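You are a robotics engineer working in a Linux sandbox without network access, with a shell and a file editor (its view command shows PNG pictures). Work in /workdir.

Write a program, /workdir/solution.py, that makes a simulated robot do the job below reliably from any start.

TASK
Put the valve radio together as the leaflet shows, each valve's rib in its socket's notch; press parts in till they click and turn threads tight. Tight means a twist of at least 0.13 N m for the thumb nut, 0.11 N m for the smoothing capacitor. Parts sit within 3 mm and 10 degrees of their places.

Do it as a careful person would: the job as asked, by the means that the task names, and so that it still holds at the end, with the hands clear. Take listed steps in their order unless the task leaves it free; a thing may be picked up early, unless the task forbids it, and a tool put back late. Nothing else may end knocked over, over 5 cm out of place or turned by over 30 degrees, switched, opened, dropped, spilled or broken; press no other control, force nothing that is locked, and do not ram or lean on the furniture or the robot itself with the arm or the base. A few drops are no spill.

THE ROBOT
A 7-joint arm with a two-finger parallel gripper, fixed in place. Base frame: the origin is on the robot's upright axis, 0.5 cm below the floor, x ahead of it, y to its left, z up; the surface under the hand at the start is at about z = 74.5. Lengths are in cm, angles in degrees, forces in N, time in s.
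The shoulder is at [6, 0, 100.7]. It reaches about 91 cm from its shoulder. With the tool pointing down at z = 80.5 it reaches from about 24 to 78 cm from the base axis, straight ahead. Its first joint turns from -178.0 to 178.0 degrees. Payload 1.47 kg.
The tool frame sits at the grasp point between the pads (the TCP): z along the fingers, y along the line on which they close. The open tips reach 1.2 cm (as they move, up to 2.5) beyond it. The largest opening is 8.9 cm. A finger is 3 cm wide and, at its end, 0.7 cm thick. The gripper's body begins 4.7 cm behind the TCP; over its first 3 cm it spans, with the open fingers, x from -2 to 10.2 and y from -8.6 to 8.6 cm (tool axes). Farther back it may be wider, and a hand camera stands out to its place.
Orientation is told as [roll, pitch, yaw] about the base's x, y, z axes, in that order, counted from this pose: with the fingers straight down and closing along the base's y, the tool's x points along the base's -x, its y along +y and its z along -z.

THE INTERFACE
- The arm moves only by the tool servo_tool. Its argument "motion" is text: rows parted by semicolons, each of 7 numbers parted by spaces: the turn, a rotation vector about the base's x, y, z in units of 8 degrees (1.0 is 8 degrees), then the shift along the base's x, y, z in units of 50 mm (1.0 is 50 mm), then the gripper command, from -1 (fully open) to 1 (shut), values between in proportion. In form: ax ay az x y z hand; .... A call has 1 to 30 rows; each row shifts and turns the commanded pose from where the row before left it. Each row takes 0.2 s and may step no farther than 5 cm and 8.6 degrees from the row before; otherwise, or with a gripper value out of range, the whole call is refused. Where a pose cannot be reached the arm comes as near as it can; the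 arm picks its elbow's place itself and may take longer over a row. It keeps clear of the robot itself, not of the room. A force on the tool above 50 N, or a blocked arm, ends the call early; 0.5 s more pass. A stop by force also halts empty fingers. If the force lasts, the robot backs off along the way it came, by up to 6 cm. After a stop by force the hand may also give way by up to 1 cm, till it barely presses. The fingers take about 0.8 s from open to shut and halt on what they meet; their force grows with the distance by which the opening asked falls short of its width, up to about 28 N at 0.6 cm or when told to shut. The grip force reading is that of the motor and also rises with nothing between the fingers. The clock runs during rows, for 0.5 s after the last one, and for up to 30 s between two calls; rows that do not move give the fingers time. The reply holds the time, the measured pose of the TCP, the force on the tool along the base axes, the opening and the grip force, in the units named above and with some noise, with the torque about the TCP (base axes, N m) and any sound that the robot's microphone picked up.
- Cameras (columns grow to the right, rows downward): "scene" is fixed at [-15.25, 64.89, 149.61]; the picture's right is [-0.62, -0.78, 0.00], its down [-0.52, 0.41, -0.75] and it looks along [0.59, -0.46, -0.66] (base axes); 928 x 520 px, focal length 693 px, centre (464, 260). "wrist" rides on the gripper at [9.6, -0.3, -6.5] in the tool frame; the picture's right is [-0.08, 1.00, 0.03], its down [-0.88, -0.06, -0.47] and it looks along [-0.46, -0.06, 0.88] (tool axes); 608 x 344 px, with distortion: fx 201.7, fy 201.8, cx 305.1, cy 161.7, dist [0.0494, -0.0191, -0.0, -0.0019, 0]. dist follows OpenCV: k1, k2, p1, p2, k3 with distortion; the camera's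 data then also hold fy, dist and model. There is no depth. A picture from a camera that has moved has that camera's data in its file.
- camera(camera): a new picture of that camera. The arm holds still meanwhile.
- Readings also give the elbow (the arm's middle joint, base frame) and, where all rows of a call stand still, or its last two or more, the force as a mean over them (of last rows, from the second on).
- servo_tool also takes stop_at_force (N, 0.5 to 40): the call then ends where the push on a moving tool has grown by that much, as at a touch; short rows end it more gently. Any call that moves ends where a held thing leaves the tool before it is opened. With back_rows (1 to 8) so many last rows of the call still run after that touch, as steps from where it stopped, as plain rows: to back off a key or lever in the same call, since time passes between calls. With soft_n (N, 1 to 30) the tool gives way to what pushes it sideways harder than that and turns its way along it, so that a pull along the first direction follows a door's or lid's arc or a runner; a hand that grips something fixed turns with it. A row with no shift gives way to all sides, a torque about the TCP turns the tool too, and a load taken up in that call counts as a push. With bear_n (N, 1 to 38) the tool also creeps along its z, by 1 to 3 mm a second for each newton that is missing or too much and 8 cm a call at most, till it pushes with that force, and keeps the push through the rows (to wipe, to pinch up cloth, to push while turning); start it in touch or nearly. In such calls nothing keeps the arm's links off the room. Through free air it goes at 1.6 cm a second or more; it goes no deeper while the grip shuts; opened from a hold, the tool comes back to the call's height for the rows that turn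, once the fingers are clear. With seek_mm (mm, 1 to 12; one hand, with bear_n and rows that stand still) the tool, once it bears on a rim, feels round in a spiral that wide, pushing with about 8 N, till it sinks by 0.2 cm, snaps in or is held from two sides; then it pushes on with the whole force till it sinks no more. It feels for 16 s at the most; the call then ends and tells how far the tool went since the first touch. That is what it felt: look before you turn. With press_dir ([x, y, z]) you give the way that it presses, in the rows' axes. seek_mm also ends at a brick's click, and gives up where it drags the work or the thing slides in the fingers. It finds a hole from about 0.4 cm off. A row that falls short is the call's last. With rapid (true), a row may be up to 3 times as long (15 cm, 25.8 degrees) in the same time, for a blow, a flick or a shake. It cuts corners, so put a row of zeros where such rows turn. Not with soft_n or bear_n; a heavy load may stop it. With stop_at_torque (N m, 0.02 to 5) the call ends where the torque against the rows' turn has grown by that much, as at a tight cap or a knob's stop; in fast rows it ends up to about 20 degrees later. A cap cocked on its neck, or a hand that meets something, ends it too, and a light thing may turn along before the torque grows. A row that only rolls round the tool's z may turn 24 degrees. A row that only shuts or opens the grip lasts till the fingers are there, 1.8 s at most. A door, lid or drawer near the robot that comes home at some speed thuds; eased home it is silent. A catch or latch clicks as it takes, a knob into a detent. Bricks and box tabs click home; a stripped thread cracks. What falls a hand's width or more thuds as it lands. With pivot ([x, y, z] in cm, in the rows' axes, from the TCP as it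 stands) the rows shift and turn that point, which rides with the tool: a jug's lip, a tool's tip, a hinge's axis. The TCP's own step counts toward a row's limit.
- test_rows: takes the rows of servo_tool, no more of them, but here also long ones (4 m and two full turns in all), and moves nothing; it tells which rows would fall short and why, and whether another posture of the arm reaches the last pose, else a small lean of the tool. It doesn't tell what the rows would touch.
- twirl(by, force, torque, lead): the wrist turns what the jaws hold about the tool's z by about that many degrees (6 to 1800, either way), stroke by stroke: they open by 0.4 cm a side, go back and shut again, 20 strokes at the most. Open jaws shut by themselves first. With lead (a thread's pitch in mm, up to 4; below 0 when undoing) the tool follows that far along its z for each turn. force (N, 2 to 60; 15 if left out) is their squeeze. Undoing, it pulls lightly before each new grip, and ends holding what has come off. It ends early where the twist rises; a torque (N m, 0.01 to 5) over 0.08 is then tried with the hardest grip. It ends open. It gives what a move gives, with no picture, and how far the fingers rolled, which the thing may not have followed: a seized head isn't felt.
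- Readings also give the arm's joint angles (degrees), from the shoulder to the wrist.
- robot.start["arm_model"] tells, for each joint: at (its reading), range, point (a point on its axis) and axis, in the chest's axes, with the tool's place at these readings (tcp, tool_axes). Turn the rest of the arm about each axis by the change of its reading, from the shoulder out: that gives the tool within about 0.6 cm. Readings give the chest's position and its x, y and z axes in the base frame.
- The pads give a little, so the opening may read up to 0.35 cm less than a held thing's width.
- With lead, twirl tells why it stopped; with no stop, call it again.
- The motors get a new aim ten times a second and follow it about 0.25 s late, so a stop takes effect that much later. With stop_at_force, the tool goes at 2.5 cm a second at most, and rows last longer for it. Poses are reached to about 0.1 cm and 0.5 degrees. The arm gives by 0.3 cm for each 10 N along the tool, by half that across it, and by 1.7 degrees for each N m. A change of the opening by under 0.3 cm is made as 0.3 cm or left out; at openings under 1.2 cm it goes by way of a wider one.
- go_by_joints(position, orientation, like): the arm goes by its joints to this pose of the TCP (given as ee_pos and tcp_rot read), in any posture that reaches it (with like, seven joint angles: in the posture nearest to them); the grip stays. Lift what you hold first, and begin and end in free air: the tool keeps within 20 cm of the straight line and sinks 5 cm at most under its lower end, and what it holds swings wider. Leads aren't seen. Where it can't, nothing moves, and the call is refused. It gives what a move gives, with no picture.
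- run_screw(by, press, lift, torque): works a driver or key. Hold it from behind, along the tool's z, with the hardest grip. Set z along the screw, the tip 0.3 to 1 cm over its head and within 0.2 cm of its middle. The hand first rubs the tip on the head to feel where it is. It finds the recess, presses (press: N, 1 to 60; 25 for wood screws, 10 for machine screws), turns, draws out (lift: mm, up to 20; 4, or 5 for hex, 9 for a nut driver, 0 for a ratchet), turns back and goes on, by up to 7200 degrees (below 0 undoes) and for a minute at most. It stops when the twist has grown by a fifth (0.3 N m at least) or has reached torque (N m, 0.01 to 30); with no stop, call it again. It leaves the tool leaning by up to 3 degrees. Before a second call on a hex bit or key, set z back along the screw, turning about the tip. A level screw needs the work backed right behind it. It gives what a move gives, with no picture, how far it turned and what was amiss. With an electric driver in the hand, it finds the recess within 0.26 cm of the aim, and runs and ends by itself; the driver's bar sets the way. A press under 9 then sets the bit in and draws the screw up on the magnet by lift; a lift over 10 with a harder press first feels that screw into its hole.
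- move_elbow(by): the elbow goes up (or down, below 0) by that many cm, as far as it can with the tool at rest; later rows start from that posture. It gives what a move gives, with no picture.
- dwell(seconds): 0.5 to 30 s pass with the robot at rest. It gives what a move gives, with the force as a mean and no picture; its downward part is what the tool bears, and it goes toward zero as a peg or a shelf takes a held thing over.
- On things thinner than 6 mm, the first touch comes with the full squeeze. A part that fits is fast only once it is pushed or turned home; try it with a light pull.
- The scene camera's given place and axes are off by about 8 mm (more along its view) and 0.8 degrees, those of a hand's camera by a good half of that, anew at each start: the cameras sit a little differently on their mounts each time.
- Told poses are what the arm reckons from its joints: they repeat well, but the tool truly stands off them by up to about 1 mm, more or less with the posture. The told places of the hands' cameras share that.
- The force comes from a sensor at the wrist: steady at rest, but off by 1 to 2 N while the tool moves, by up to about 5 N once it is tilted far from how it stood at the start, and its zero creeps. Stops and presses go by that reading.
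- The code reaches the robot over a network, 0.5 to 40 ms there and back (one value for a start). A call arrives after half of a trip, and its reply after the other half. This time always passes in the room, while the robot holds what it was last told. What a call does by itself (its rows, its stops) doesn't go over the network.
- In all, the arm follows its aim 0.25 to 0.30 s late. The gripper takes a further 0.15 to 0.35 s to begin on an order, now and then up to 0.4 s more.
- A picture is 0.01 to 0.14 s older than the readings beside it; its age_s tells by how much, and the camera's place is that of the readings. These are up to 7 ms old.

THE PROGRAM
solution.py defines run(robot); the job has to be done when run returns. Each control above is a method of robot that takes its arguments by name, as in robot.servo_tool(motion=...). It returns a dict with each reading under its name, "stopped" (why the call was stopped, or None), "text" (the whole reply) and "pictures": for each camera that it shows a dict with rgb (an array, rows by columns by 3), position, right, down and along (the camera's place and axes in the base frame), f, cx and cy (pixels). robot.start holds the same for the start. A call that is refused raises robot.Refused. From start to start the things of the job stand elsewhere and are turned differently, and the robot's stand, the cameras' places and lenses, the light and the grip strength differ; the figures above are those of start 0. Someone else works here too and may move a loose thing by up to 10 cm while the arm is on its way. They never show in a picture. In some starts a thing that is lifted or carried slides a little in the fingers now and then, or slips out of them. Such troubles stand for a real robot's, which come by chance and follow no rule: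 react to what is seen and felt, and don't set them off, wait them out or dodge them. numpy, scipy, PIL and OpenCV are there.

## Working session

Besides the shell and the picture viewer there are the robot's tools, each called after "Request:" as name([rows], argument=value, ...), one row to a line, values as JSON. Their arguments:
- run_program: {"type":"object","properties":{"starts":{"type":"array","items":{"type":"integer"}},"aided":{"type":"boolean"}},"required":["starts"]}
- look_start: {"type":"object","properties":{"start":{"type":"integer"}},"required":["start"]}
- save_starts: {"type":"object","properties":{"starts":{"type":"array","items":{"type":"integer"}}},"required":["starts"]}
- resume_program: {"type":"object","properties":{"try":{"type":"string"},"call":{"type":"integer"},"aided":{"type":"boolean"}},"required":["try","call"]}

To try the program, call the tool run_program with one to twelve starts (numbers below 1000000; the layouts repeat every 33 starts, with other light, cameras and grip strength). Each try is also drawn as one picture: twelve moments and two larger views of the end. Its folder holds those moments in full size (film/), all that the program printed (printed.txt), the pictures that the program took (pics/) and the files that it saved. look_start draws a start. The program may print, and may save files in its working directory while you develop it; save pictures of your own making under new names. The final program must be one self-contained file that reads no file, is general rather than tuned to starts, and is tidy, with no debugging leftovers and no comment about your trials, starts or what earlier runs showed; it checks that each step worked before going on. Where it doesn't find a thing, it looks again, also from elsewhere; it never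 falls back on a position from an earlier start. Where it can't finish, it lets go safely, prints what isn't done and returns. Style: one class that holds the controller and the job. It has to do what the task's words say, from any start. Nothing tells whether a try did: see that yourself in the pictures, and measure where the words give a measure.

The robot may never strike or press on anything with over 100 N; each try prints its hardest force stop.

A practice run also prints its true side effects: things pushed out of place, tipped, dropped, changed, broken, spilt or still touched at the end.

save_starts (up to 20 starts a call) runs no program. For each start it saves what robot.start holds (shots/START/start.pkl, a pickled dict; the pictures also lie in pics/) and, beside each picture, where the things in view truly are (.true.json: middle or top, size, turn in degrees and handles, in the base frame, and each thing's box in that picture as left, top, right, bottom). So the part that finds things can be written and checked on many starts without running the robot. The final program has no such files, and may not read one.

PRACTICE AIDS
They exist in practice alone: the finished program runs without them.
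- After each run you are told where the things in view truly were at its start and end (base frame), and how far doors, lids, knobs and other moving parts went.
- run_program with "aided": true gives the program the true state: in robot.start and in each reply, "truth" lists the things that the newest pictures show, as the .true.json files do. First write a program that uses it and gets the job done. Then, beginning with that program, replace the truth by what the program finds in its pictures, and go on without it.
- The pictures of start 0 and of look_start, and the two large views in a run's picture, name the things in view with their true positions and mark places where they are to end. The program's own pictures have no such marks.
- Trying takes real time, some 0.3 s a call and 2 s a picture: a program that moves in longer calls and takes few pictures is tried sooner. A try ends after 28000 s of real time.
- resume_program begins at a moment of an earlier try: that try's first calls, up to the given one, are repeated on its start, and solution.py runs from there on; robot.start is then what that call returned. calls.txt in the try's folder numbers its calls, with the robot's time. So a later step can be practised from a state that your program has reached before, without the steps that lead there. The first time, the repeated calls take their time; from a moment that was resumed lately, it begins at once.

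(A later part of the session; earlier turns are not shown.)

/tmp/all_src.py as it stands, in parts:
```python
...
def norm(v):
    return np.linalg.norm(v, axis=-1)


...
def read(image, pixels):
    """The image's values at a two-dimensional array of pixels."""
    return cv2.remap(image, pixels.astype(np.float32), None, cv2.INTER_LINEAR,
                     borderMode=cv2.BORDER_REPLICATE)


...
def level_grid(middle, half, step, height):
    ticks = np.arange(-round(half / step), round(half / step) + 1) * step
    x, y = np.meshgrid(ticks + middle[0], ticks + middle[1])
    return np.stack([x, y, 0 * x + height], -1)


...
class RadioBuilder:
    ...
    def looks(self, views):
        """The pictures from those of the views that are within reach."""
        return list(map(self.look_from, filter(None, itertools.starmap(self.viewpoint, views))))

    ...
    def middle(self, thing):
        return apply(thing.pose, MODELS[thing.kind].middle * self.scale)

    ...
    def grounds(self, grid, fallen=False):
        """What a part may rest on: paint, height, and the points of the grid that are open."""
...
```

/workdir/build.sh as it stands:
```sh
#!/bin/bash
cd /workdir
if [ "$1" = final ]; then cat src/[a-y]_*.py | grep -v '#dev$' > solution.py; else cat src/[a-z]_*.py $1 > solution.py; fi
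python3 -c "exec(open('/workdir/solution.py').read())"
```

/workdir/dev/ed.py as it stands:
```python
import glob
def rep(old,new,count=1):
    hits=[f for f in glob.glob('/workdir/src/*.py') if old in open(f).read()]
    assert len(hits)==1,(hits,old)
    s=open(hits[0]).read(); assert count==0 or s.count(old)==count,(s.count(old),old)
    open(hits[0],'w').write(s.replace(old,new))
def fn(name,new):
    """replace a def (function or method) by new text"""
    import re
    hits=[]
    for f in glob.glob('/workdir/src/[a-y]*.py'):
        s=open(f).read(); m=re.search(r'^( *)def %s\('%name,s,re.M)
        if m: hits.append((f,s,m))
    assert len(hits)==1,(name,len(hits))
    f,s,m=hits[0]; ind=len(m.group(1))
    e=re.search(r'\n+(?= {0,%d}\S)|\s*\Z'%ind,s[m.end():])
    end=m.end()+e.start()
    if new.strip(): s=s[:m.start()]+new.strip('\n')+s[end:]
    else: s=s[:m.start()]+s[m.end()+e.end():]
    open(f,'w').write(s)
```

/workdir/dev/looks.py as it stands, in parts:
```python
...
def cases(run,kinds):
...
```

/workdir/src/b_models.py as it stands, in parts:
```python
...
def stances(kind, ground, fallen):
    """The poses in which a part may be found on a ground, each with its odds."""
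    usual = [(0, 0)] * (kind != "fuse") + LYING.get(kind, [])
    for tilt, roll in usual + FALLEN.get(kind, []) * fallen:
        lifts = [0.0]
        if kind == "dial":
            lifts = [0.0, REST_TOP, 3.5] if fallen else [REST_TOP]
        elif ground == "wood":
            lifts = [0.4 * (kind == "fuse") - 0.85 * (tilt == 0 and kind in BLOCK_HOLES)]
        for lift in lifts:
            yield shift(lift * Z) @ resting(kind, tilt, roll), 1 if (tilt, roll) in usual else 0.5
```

```bash
cd /workdir && cat src/y_job.py src/z_dev.py dev/exp.py
```

```text
    # ---- mounting

    def make_ready(self, kind, place):
        """A part of a kind and a plan for mounting it; if need be it is stood up or moved first."""
        for _ in range(6):
            if kind == "plug":
                self.locate("block")
            part = self.locate(kind)
            ready = kind == "fuse" or lean(part.pose[:3, 2]) < 20
            ready = kind == "dial" or (ready and not self.on_deck(self.middle(part)))
            if kind == "fuse":
                level = turn(Z, heading(part.pose[:3, 2]) + 90) @ turn(X, 90)
                part.pose = shift(self.middle(part)) @ level
            elif kind == "dial":
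                self.read_dial(part)
            elif kind in VALVES and ready:
                ready = self.find_rib(part)
            plan = ready and self.plan_transfer(part, self.top_grips(part), self.seats(kind, place),
                                                40 if kind in TIGHT else 180)
            if plan:
                return part, plan
            keep_state(self, "s%04d" % _N[0])  #dev
            plan = self.plan_detour(part)
            if plan is None:
                raise RuntimeError(f"there is no way to grip the {kind}")
            self.take(part, plan)
            self.put_down(part, plan)
        raise RuntimeError(f"the {kind} does not stay as it is put")

    def lead_in(self, part, seat):
        """Lowers the held part into its seat; if it rests on the rim, feels round and tries anew."""
        form = HANDLING[part.kind]
        for twist in (0, 0, 5, -5):
            goal = seat @ turn(Z, twist * (part.kind in VALVES))
            over = shift((form.entry + 1.5) * Z)
            self.glide(over @ self.chassis.pose @ goal @ inv(part.grip), step=1.0)
            self.stay()
            self.check_grip()
            picture = self.snap()
            self.see_grip(picture)
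            if not self.fix_chassis([picture]) and not self.setbacks:
                raise RuntimeError("the chassis is not where it was")
            home = self.chassis.pose @ goal @ inv(part.grip)
            self.glide(shift(-0.7 * Z) @ over @ home, step=0.4)
            left = self.lower_to(home, 4)
            log("LEFT", part.kind, left, "of", form.entry); self.snap()  #dev
            if form.firm < left < form.entry + 0.6 and part.kind != "fuse":
                self.stay(3, bear_n=9, seek_mm=3)
                left = (self.tool - home)[2, 3]
                log("after seek", (self.tool - home)[:3, 3])  #dev
            self.check_grip()
            if left < form.firm or self.clicked:
                return
            self.rise(1.0)
        raise RuntimeError(f"the {part.kind} does not go into its seat")

    @property
    def clicked(self):
        return "snap" in self.sounds or "click" in self.sounds

    def press(self, forces):
        """Bears down harder and harder, while keeping the push straight, till there is a click."""
        start, moved = self.tool, np.zeros(3)
        for force in forces:
            if self.clicked or (start - self.tool)[2, 3] > 0.9:
                break
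            step = ((start - self.tool)[:3, 3] + 0.015 * np.array(self.state["force"])) * (1, 1, 0)
            moved += step
            if force <= 38:
                self.run_rows([np.r_[0, 0, 0, step]] + [np.zeros(6)] * 3, bear_n=force)
            else:
                step[2] = -0.03 * np.clip(force - self.state["force"][2], 0, 8)
                self.run_rows([np.r_[0, 0, 0, step / 3]] * 3)
            log("after bear", force, (self.tool - start)[:3, 3], np.array(self.state["force"]))  #dev
        self.run_rows([np.r_[0, 0, 0, -moved / 4]] * 4, bear_n=1.5)

    def push_on(self, part, forces):
        """Presses on a part with the shut fingers; gives how far above its place it then is."""
        top = apply(part.pose, MODELS[part.kind].points * self.scale)[:, 2].max()
        ends = apply(self.tool, [(x, 0, tip(0)) for x in (-1.4, 1.4)])
        end = ends[ends[:, 2].argmin()] if np.ptp(ends[:, 2]) > 0.2 else ends.mean(0)
        goal = shift(np.r_[self.middle(part)[:2], top] - end) @ self.tool
        self.glide(shift(2.5 * Z) @ goal, step=1.5)
        self.open_to(0.0)
        self.glide(shift(1.2 * Z) @ goal, step=1.0)
        left = self.lower_to(goal, 3)
        log("top at", left)  #dev
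        if forces and -0.3 < left < HANDLING[part.kind].firm + 0.2:
            self.press(forces)
            left = (self.tool - goal)[2, 3]
        self.rise(3)
        return left

    def screw(self, part):
        """Turns a part till it is tight, in strokes that keep the hand's camera and the forearm
        away from the shoulder."""
        for _ in range(22):
            if abs(self.joints[2] + 8) > 16:
                self.command("move_elbow", by=10)
            back = np.clip(self.joints[6] + 100, 100, 180)
            self.run_rows([np.r_[back / 9 * Z, 0, 0, 0]] * 9)
            stopped = self.command("twirl", by=165, force=20, lead=1.2,
                                   torque=TIGHT[part.kind] + 0.05)
            if "twist" in str(stopped):
                return True
        return False

    def reach_round(self, part):
        """Brings the open fingers round a part in its seat."""
        self.open_to(part.width + 0.9)
        if distance(self.tool, part.hold.pose) > 0.5:
            self.travel(part.hold.pose @ shift(-4.5 * Z), part.hold.joints)
            self.feel_to(part.hold.pose, 6, 0.4)

    def pull_on(self, part):
        """Grips a mounted part again and tries it with a light pull; if it is loose, keeps it."""
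        self.reach_round(part)
        self.held = part
        self.stay()
        if self.feel_to(shift(1.5 * Z) @ self.aim, 4) < 0.9:
            del part.seat
            self.rise(HANDLING[part.kind].entry)
            raise RuntimeError(f"the {part.kind} is not fast")
        self.glide(part.hold.pose, step=0.2)
        self.let_go(part, 0.9)

    def insert(self, kind, place):
        """Brings a part into its seat, and presses it in or starts its thread."""
        part, plan = self.make_ready(kind, place)
        keep_state(self, "s%04d" % _N[0])  #dev
        seat = inv(self.chassis.pose) @ plan.goal
        self.take(part, plan)
        self.travel(shift((HANDLING[kind].entry + 2.5) * Z) @ plan.leave.pose, plan.leave.joints)
        self.sounds = ""
        self.lead_in(part, seat)
        part.seat, part.place, part.hold = seat, place, Record(pose=self.tool, joints=self.joints)
        if kind in TIGHT:
            self.run_rows([np.r_[15 * Z, 0, 0, 0]] * 6, bear_n=3)
            self.run_rows([np.r_[-15 * Z, 0, 0, 0]] * 11, bear_n=5, stop_at_torque=0.12)
        elif kind not in ("fuse", "dial"):
            self.press((8, 16) if kind == "shield" else (8, 16, 24))
        part.pose, part.hold = self.chassis.pose @ seat, Record(pose=self.tool, joints=self.joints)
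        return part

    def mount(self, kind, place):
        """Does one step of the leaflet, or what is left of it, and feels whether the part is home."""
        placed = [thing for thing in self.things
                  if hasattr(thing, "seat") and (thing.kind, thing.place) == (kind, place)]
        part = placed[0] if placed else self.insert(kind, place)
        self.reach_round(part)
        tight = kind in TIGHT and self.screw(part)
        self.let_go(part, 0.9)
        forces = (8, 16, 24, 31, 38, 38, 44) * (kind in CLICKING and not self.clicked)
        left = self.push_on(part, forces)
        log("DONE", kind, tight or self.clicked, left)  #dev
        if left < -0.3:
            self.forget(part)
            self.lost = self.middle(part)
            raise RuntimeError(f"the {kind} is not in its place")
        fast = self.clicked if kind in CLICKING else tight or kind not in TIGHT
        if not fast or left > (0.45 if self.clicked else 0.28):
            self.pull_on(part)
            self.doubts.append(f"the {kind} holds, but may not be fully home")
        if kind == "dial":
            rest = Record(kind="rest", pose=shift(-REST_TOP * Z) @ part.way_back.goal)
            rest = self.close_look(rest, False)
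            self.things += [rest] if rest else []

    # ---- setbacks and the whole job

    def get_clear(self):
        """Frees the hand after a step has gone wrong; a loose part that it holds is put back."""
        self.stay(3)
        if self.held and self.state["opening"] < 0.6:
            self.lost = self.tool[:3, 3]
            self.forget(self.held)
            self.open_to(2.0)
        elif hasattr(self.held, "seat"):
            self.open_to(self.held.width + 0.9)
        if fold(self.joints[None])[0] > 177:
            self.command("move_elbow", by=5)
        self.run_rows(self.rows_through([shift(4 * Z) @ self.tool], 1.0))
        if self.held:
            self.put_down(self.held, self.held.way_back, 2.5)

    def recover(self):
        self.failures.append(self.bound_for)
        self.get_clear()
        if not self.unknown_height:
            self.check_chassis()
        if self.lost is not None:
            middle, self.lost = self.lost, None
            self.look_round(middle)

    def attempt(self, step, *arguments):
        """Does a step; after a setback, looks what is amiss and tries again."""
        self.failures = []
        for self.setbacks in itertools.count():
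            try:
                if self.setbacks:
                    self.recover()
                return step(*arguments)
            except RuntimeError as trouble:
                import traceback; log("TROUBLE", trouble, [(f.name, f.lineno) for f in traceback.extract_tb(trouble.__traceback__)][1:])  #dev
                keep_state(self, "t%04d" % _N[0])  #dev
                if self.setbacks >= 6:
                    raise
                continue  #dev
                print(f"Trying again, as {trouble}.")

    def withdraw(self):
        """Sets down whatever is still held, and lifts the hand away from the work."""
        try:
            self.get_clear()
        except RuntimeError:
            if self.held:
                self.feel_to(shift((self.table - self.tool[2, 3]) * Z) @ self.tool, 3, 0.4)
                self.open_to(self.held.width + 1.4)
        self.run_rows(self.rows_through([self.raised(self.tool, 20)], 1.5))

    def build(self):
        steps = list(STEPS)
        try:
            self.attempt(self.find_chassis)
            self.attempt(self.survey)
            self.unknown_height = 0.0
            while steps:
                self.attempt(self.mount, *steps[0])
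                del steps[0]
        except (RuntimeError, LookupError) as trouble:
            import traceback; log("GIVE UP", traceback.format_exc())  #dev
            print(f"Stopped, as {trouble}. Not done:", ", ".join(kind for kind, _ in steps))
        for doubt in self.doubts:
            print(f"Not certain: {doubt}.")
        self.withdraw()


def run(robot):
    RadioBuilder(robot).build()
import pickle as _pk, time as _tm
_T0 = _tm.time(); _LOG = [None]; _B = [None]; _N = [0]
np.set_printoptions(precision=2, suppress=True, linewidth=200)
def log(*a):
    if _LOG[0] is None: print(*[round(float(x), 2) if isinstance(x, (float, np.floating)) else x for x in a]); return
    print("[%d %.0f/%.0f]" % (_N[0], _B[0].state["t"], _tm.time() - _T0), *[round(float(x), 2) if isinstance(x, (float, np.floating)) else x for x in a], file=_LOG[0], flush=True)
def keep(name, pictures):
    if _LOG[0]: _pk.dump([Record(rgb=p.rgb, told=p.told, hand=p.hand) for p in pictures], open(name + ".pkl", "wb"))
def keep_state(b, name="state"):
    class P(_pk.Pickler):
        def reducer_override(s, o):
            if isinstance(o, Record) and hasattr(o, "kind"): return Record, (), {k: v for k, v in o.__dict__.items() if k not in ("fit", "pictures")}
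            return NotImplemented
    if _LOG[0]:
        with open(name + ".pkl", "wb") as f: P(f).dump({k: v for k, v in b.__dict__.items() if k not in ("robot", "chart", "overview")})
class _Spy:
    def __init__(s, r): s._r = r; s.start = r.start; s.Refused = r.Refused
    def __getattr__(s, n):
        def call(**k):
            _N[0] += 1
            try: r = getattr(s._r, n)(**k)
            except s.Refused as e:
                _N[0] -= 1; log("REFUSED", n, _B[0].joints, np.array(k.get("like", 0)), str(e)[:60]); raise
            if "ee_pos" in r:
                extra = {a: b for a, b in r.items() if a not in _PLAIN and b is not None and not a.startswith(("stopped in", "stops so"))}
                opts = {a: b for a, b in k.items() if a not in ("motion", "position", "orientation", "like", "stop_at_force")}
                if "by as much as was asked" in str(extra.get("stopped")): del extra["stopped"]
                if extra or opts:
                    log("  >", n[:5], opts, "z %.2f F" % r["ee_pos"][2], np.round(r["force"], 1), "T", np.round(r["torque"], 2), "open %.2f" % r["opening"], extra)
                print(_N[0], n, k, "\n", r["text"], file=_TXT[0], flush=True)
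            if n == "camera":
                w = r["pictures"][k["camera"]]; _pk.dump(dict(rgb=w["rgb"], told=_B[0].camera_pose(w), opening=_B[0].state["opening"], things=[Record(kind=t.kind, pose=t.pose) for t in _B[0].things], held=_B[0].held and (_B[0].held.kind, _B[0].held.grip)), open("p%04d.pkl" % _N[0], "wb"))
            if "truth" in r: _TRUTH[0] = r["truth"]; print(_N[0], r["truth"], file=_TXT[1], flush=True)
            return r
        return call
def run(robot):
    _LOG[0] = open("log.txt", "w"); _TXT[:] = open("replies.txt", "w"), open("truth.txt", "w"); _B[0] = b = RadioBuilder(_Spy(robot))
    try: b.build()
    except Exception:
        import traceback; log("CRASH", traceback.format_exc()); print("CRASH")
    log("end"); print("real %.0f cpu %.0f" % (_tm.time() - _T0, _tm.process_time()))
def keep_look(b, guess, pictures, c):
    log("look", guess.kind, [(round(float(getattr(c, "score", -1)), 2), round(float(c.grade), 2), int(lean(c.pose[:3, 2])))], b.middle(c), c.pose[2, :3] if guess.kind == "plug" else "")
    keep_fit("look", c)
_TXT = []; _TRUTH = [None]
_PLAIN = ("t", "ee_pos", "tcp_rot", "force", "torque", "opening", "grasp_force", "joint angles", "elbow", "chest position", "chest axes", "text", "pictures", "truth", "joints allow a turn about the tool's z of", "mean force")
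def _gam(im, g=0.7): return (255*(np.clip(im, 0, 255)/255.)**g).astype(np.uint8)
def keep_fit(name, seen):
    if not _LOG[0] or not hasattr(seen, "fit") or not seen.fit.views: return
    p, e = seen.fit.views[0]; px = project(p.lens, apply(inv(p.pose) @ seen.pose @ grow(_B[0].scale), e.points))
    c = (px.min(0) + px.max(0)) / 2; h = max((px.max(0) - px.min(0)).max() / 2 + 14, 25); sc = 150 / h
    M = np.array([[sc, 0, 150 - c[0] * sc], [0, sc, 150 - c[1] * sc]]); im = cv2.warpAffine(_gam(p.image), M, (300, 300), flags=cv2.INTER_CUBIC)
    for a, b, w, n in zip(px, e.found, e.weight, e.across):
        cv2.circle(im, tuple(np.round((M @ [*a, 1]) * 4).astype(int)), 3, (0, 255, 0) if w > 0.3 and abs((a - b) @ n) < 1 else (255, 0, 255), -1, cv2.LINE_AA, 2)
    cv2.imwrite("f%04d_%s_%s.jpg" % (_N[0], name, seen.kind), im[..., ::-1])

def _drop_test():
    plain_travel, plain_take, plain_attempt = RadioBuilder.travel, RadioBuilder.take, RadioBuilder.attempt
    import sys
    def travel(self, goal, joints):
        if self.held and not self.setbacks and sys._getframe(1).f_code.co_name == "insert":
            rows_of = self.run_rows
            def run_rows(rows, jaw=None, **o):
                at = self.tool[:3, 3] + np.cumsum([r[3:] for r in rows], 0); ok = np.flatnonzero(self.on_deck(at))
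                if not len(ok): return rows_of(rows, jaw, **o)
                k = self.dice.choice(ok); rows_of(rows[:k + 1]); del self.run_rows
                log("DROP", self.held.kind, self.tool[:3, 3] - self.table * Z)
                self.stay(2, jaw=1 - 2 * min(self.held.width + 1.0, WIDEST) / WIDEST)
                raise RuntimeError("dropped on purpose")
            self.run_rows = run_rows
            try: return plain_travel(self, goal, joints)
            finally: self.__dict__.pop("run_rows", None)
        return plain_travel(self, goal, joints)
    def attempt(self, step, *a):
        try: return plain_attempt(self, step, *a)
        except Exception as e:
            import traceback; log("GIVE UP", a[:1], e, [(f.name, f.lineno) for f in traceback.extract_tb(e.__traceback__)][-3:])
            try: self.get_clear()
            except Exception: pass
    RadioBuilder.travel, RadioBuilder.attempt = travel, attempt
_drop_test()
```

```bash
cd /workdir && cat dev/looks.py dev/look1.py; timeout 500 python3 dev/looks.py 016_start33 nut 2>&1 | tail -30
```

```text
import os; os.environ['OMP_NUM_THREADS']=os.environ['OPENBLAS_NUM_THREADS']='1'
exec(open('/workdir/dev/lib.py').read()); cv2.setNumThreads(1); log=lambda *a:None
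def cases(run,kinds):
    b=state_at(run,200)
    for n,lk in events(run,'look '):
        kind=lk.split()[1]
        if kind not in kinds: continue
        P=pics_in(b,run,n-14,n)[-2:]
        if len(P)<2: continue
        A=sum(np.eye(3)-np.outer(p.pose[:3,2],p.pose[:3,2]) for p in P); aim=np.linalg.solve(A,sum((np.eye(3)-np.outer(p.pose[:3,2],p.pose[:3,2]))@p.pose[:3,3] for p in P))
        T=[x for x in truth_at(run,n) if x['kind']==kind and norm((x['centre']-aim)[:2])<4]
        if not T: continue
        T=T[0]; set_things(b,P[0]); b.things=[t for t in b.things if not(t.kind==kind and norm((b.middle(t)-T['centre'])[:2])<3)]
        yield b,n,kind,P,T
def one(run):
    R=[]
    for b,n,kind,P,T in cases(run,sys.argv[2].split(',')):
        C=b.candidates([kind],P,T['centre']+(1,1,0),7,1,True)
        if not C: R.append((kind,T['tilt']>45,run[-2:],n,0,np.ones(3)*9,0)); continue
        c=C[0]; e=b.middle(c)-T['centre']; ax=unit(c.pose[:3,2]*(1,1,0)) if T['tilt']>45 else X
        R.append((kind,T['tilt']>45,run[-2:],n,c.grade,np.array([e@ax,e@np.cross(Z,ax),e[2]]),lean(c.pose[:3,2])-T['tilt']))
    return R
if __name__=='__main__':
    from multiprocessing import Pool
    with Pool(2) as p: R=sum(p.map(one,runs(*sys.argv[1].split(',')),1),[])
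    for key in sorted({r[:2] for r in R}):
        Q=[r for r in R if r[:2]==key]; G=[r for r in Q if norm(r[5])<0.6 and abs(r[6])<15]
        print(key,len(Q),'grade',np.percentile([r[4] for r in G],[0,50]),'err',np.mean([r[5] for r in G],0),np.std([r[5] for r in G],0),'tilt %.1f'%np.mean([r[6] for r in G]),[(r[2],r[3],round(float(r[4]),2)) for r in Q if not any(r is g for g in G) or r[4]<0.4])
__name__='x'; exec(open('/workdir/dev/looks.py').read()); ims=[];L=[]
for a in sys.argv[1:]:
    run,n0,kind=a.split(':'); run=run.replace('_','_start')
    for b,n,kind,P,T in cases(run,[kind]):
        if n!=int(n0): continue
        C=b.candidates([kind],P,T['centre']+(1,1,0),7,1,True)
        print(a,T['tilt'],'edge %.1f'%b.from_edge(T['centre'][None])[0],' '.join('s%.2f g%.2f t%d d%.1f,'%(c.score,c.grade,lean(c.pose[:3,2]),norm(b.middle(c)-T['centre'])) for c in C[:6]))
        ims+=[crop(p,T['centre'],2.2 if kind in('nut','knob','plug') else 6,170) for p in P]+[draw_fit(*C[0].fit.views[0],1.7) if C and C[0].fit.views else ims[-1]*0]; L+=[a,'','']
        break
mont(ims,9,labels=L)
('nut', False) 2 grade [0.76 0.81] err [ 0.07 -0.02 -0.13] [0.   0.02 0.  ] tilt 0.0 []
('nut', True) 19 grade [0.76 0.8 ] err [-0.02  0.03 -0.11] [0.03 0.04 0.02] tilt 0.2 [('33', 1067, 0.55), ('33', 1085, 0.55), ('33', 1205, 0.57), ('33', 1220, 0.62), ('33', 1258, 0.61), ('33', 1274, 0.59), ('33', 1291, 0.61), ('33', 1334, 0.6), ('33', 1392, 0.8)]
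```

```bash
cd /workdir && rm -f v/m.png; python3 dev/look1.py 016_33:1067:nut 016_33:1220:nut 016_33:1392:nut 016_43:1046:nut 016_34:740:can 016_37:375:clear
```

```text
016_33:1067:nut 90 edge 35.2 s0.55 g0.55 t0 d0.2, s0.69 g0.76 t89 d0.1, s0.69 g0.76 t90 d0.1, s0.29 g0.08 t0 d8.3, s0.30 g0.08 t74 d7.7, s0.30 g0.07 t103 d7.8,
016_33:1220:nut 90 edge 29.3 s0.56 g0.62 t0 d0.2, s0.77 g0.81 t90 d0.1, s0.76 g0.80 t89 d0.1, s0.46 g0.40 t95 d6.9, s0.46 g0.36 t90 d6.9, s0.25 g0.20 t0 d6.7,
016_33:1392:nut 180 edge 21.0 s0.50 g0.80 t0 d0.1, s0.64 g0.66 t86 d4.9, s0.64 g0.65 t93 d4.9, s0.67 g0.59 t100 d6.0, s0.67 g0.57 t79 d6.1, s0.40 g0.23 t0 d5.0,
016_43:1046:nut 0 edge -1.4 s0.24 g0.02 t72 d8.8, s0.11 g0.02 t0 d8.2, s0.22 g0.01 t5 d9.2, s0.13 g0.03 t88 d4.3, s0.13 g0.03 t91 d4.3, s0.25 g0.01 t89 d8.6,
016_34:740:can 0 edge 13.2 s0.48 g0.21 t70 d1.3, s0.40 g0.18 t0 d1.6, s0.44 g0.16 t0 d1.6, s0.36 g0.19 t0 d1.5, s0.41 g0.15 t0 d1.8, s0.43 g0.14 t0 d1.5,
016_37:375:clear 0 edge 11.1 s0.14 g0.32 t80 d4.0, s0.13 g0.32 t85 d3.7, s0.12 g0.19 t91 d4.0, s0.12 g0.15 t90 d4.1, s0.10 g0.15 t82 d4.3,
```

View /workdir/v/m.png

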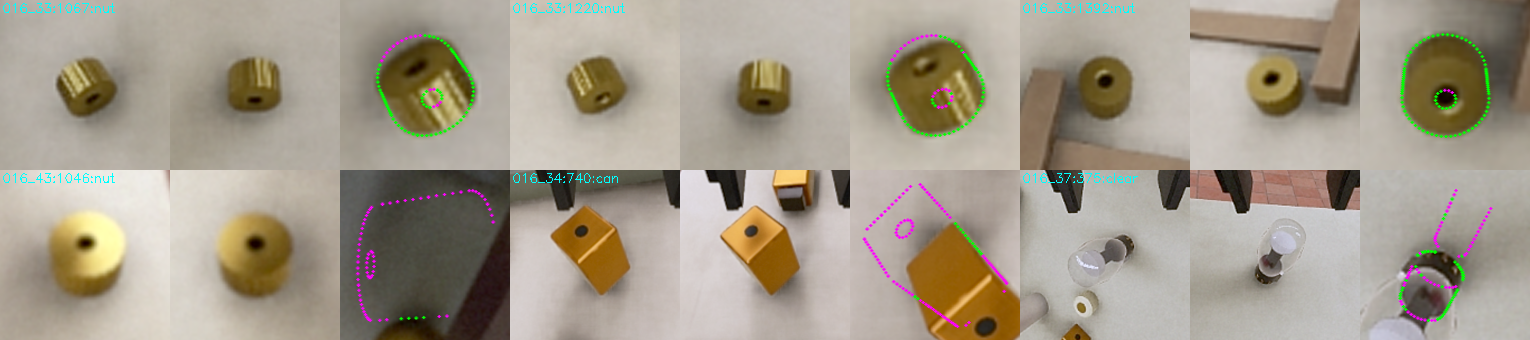

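```bash
cd /workdir && python3 - <<'E'
exec(open('dev/ed.py').read())
rep("1 if (tilt, roll) in usual else 0.5","1 if (tilt, roll) in usual else 0.8")
E
./build.sh; python3 - <<'E'
__name__='x'; import sys; sys.argv=['x']; exec(open('/workdir/dev/looks.py').read())
for b,n,kind,P,T in cases('016_start34',['can']):
    if n!=740: continue
    print(T['centre'],[(t.kind,b.middle(t)-T['centre']) for t in b.things if norm(b.middle(t)-T['centre'])<9])
    g=level_grid(T['centre'],2,0.5,b.table); print(b.grounds(g,True)[0][2]*1)
E
```

```text
[49.2 28.7 77.5] [('can', array([ 1.05,  8.22, -1.46]))]
[[1 1 1 1 1 1 1 1 1]
 [1 1 1 1 1 1 1 1 1]
 [1 1 1 1 1 1 1 1 1]
 [1 1 1 1 1 1 1 1 1]
 [1 1 1 1 1 1 1 1 1]
 [1 1 1 1 1 1 1 1 1]
 [1 1 1 1 1 1 1 1 1]
 [1 1 1 1 1 1 1 1 1]
 [1 1 1 1 1 1 1 1 1]]
```

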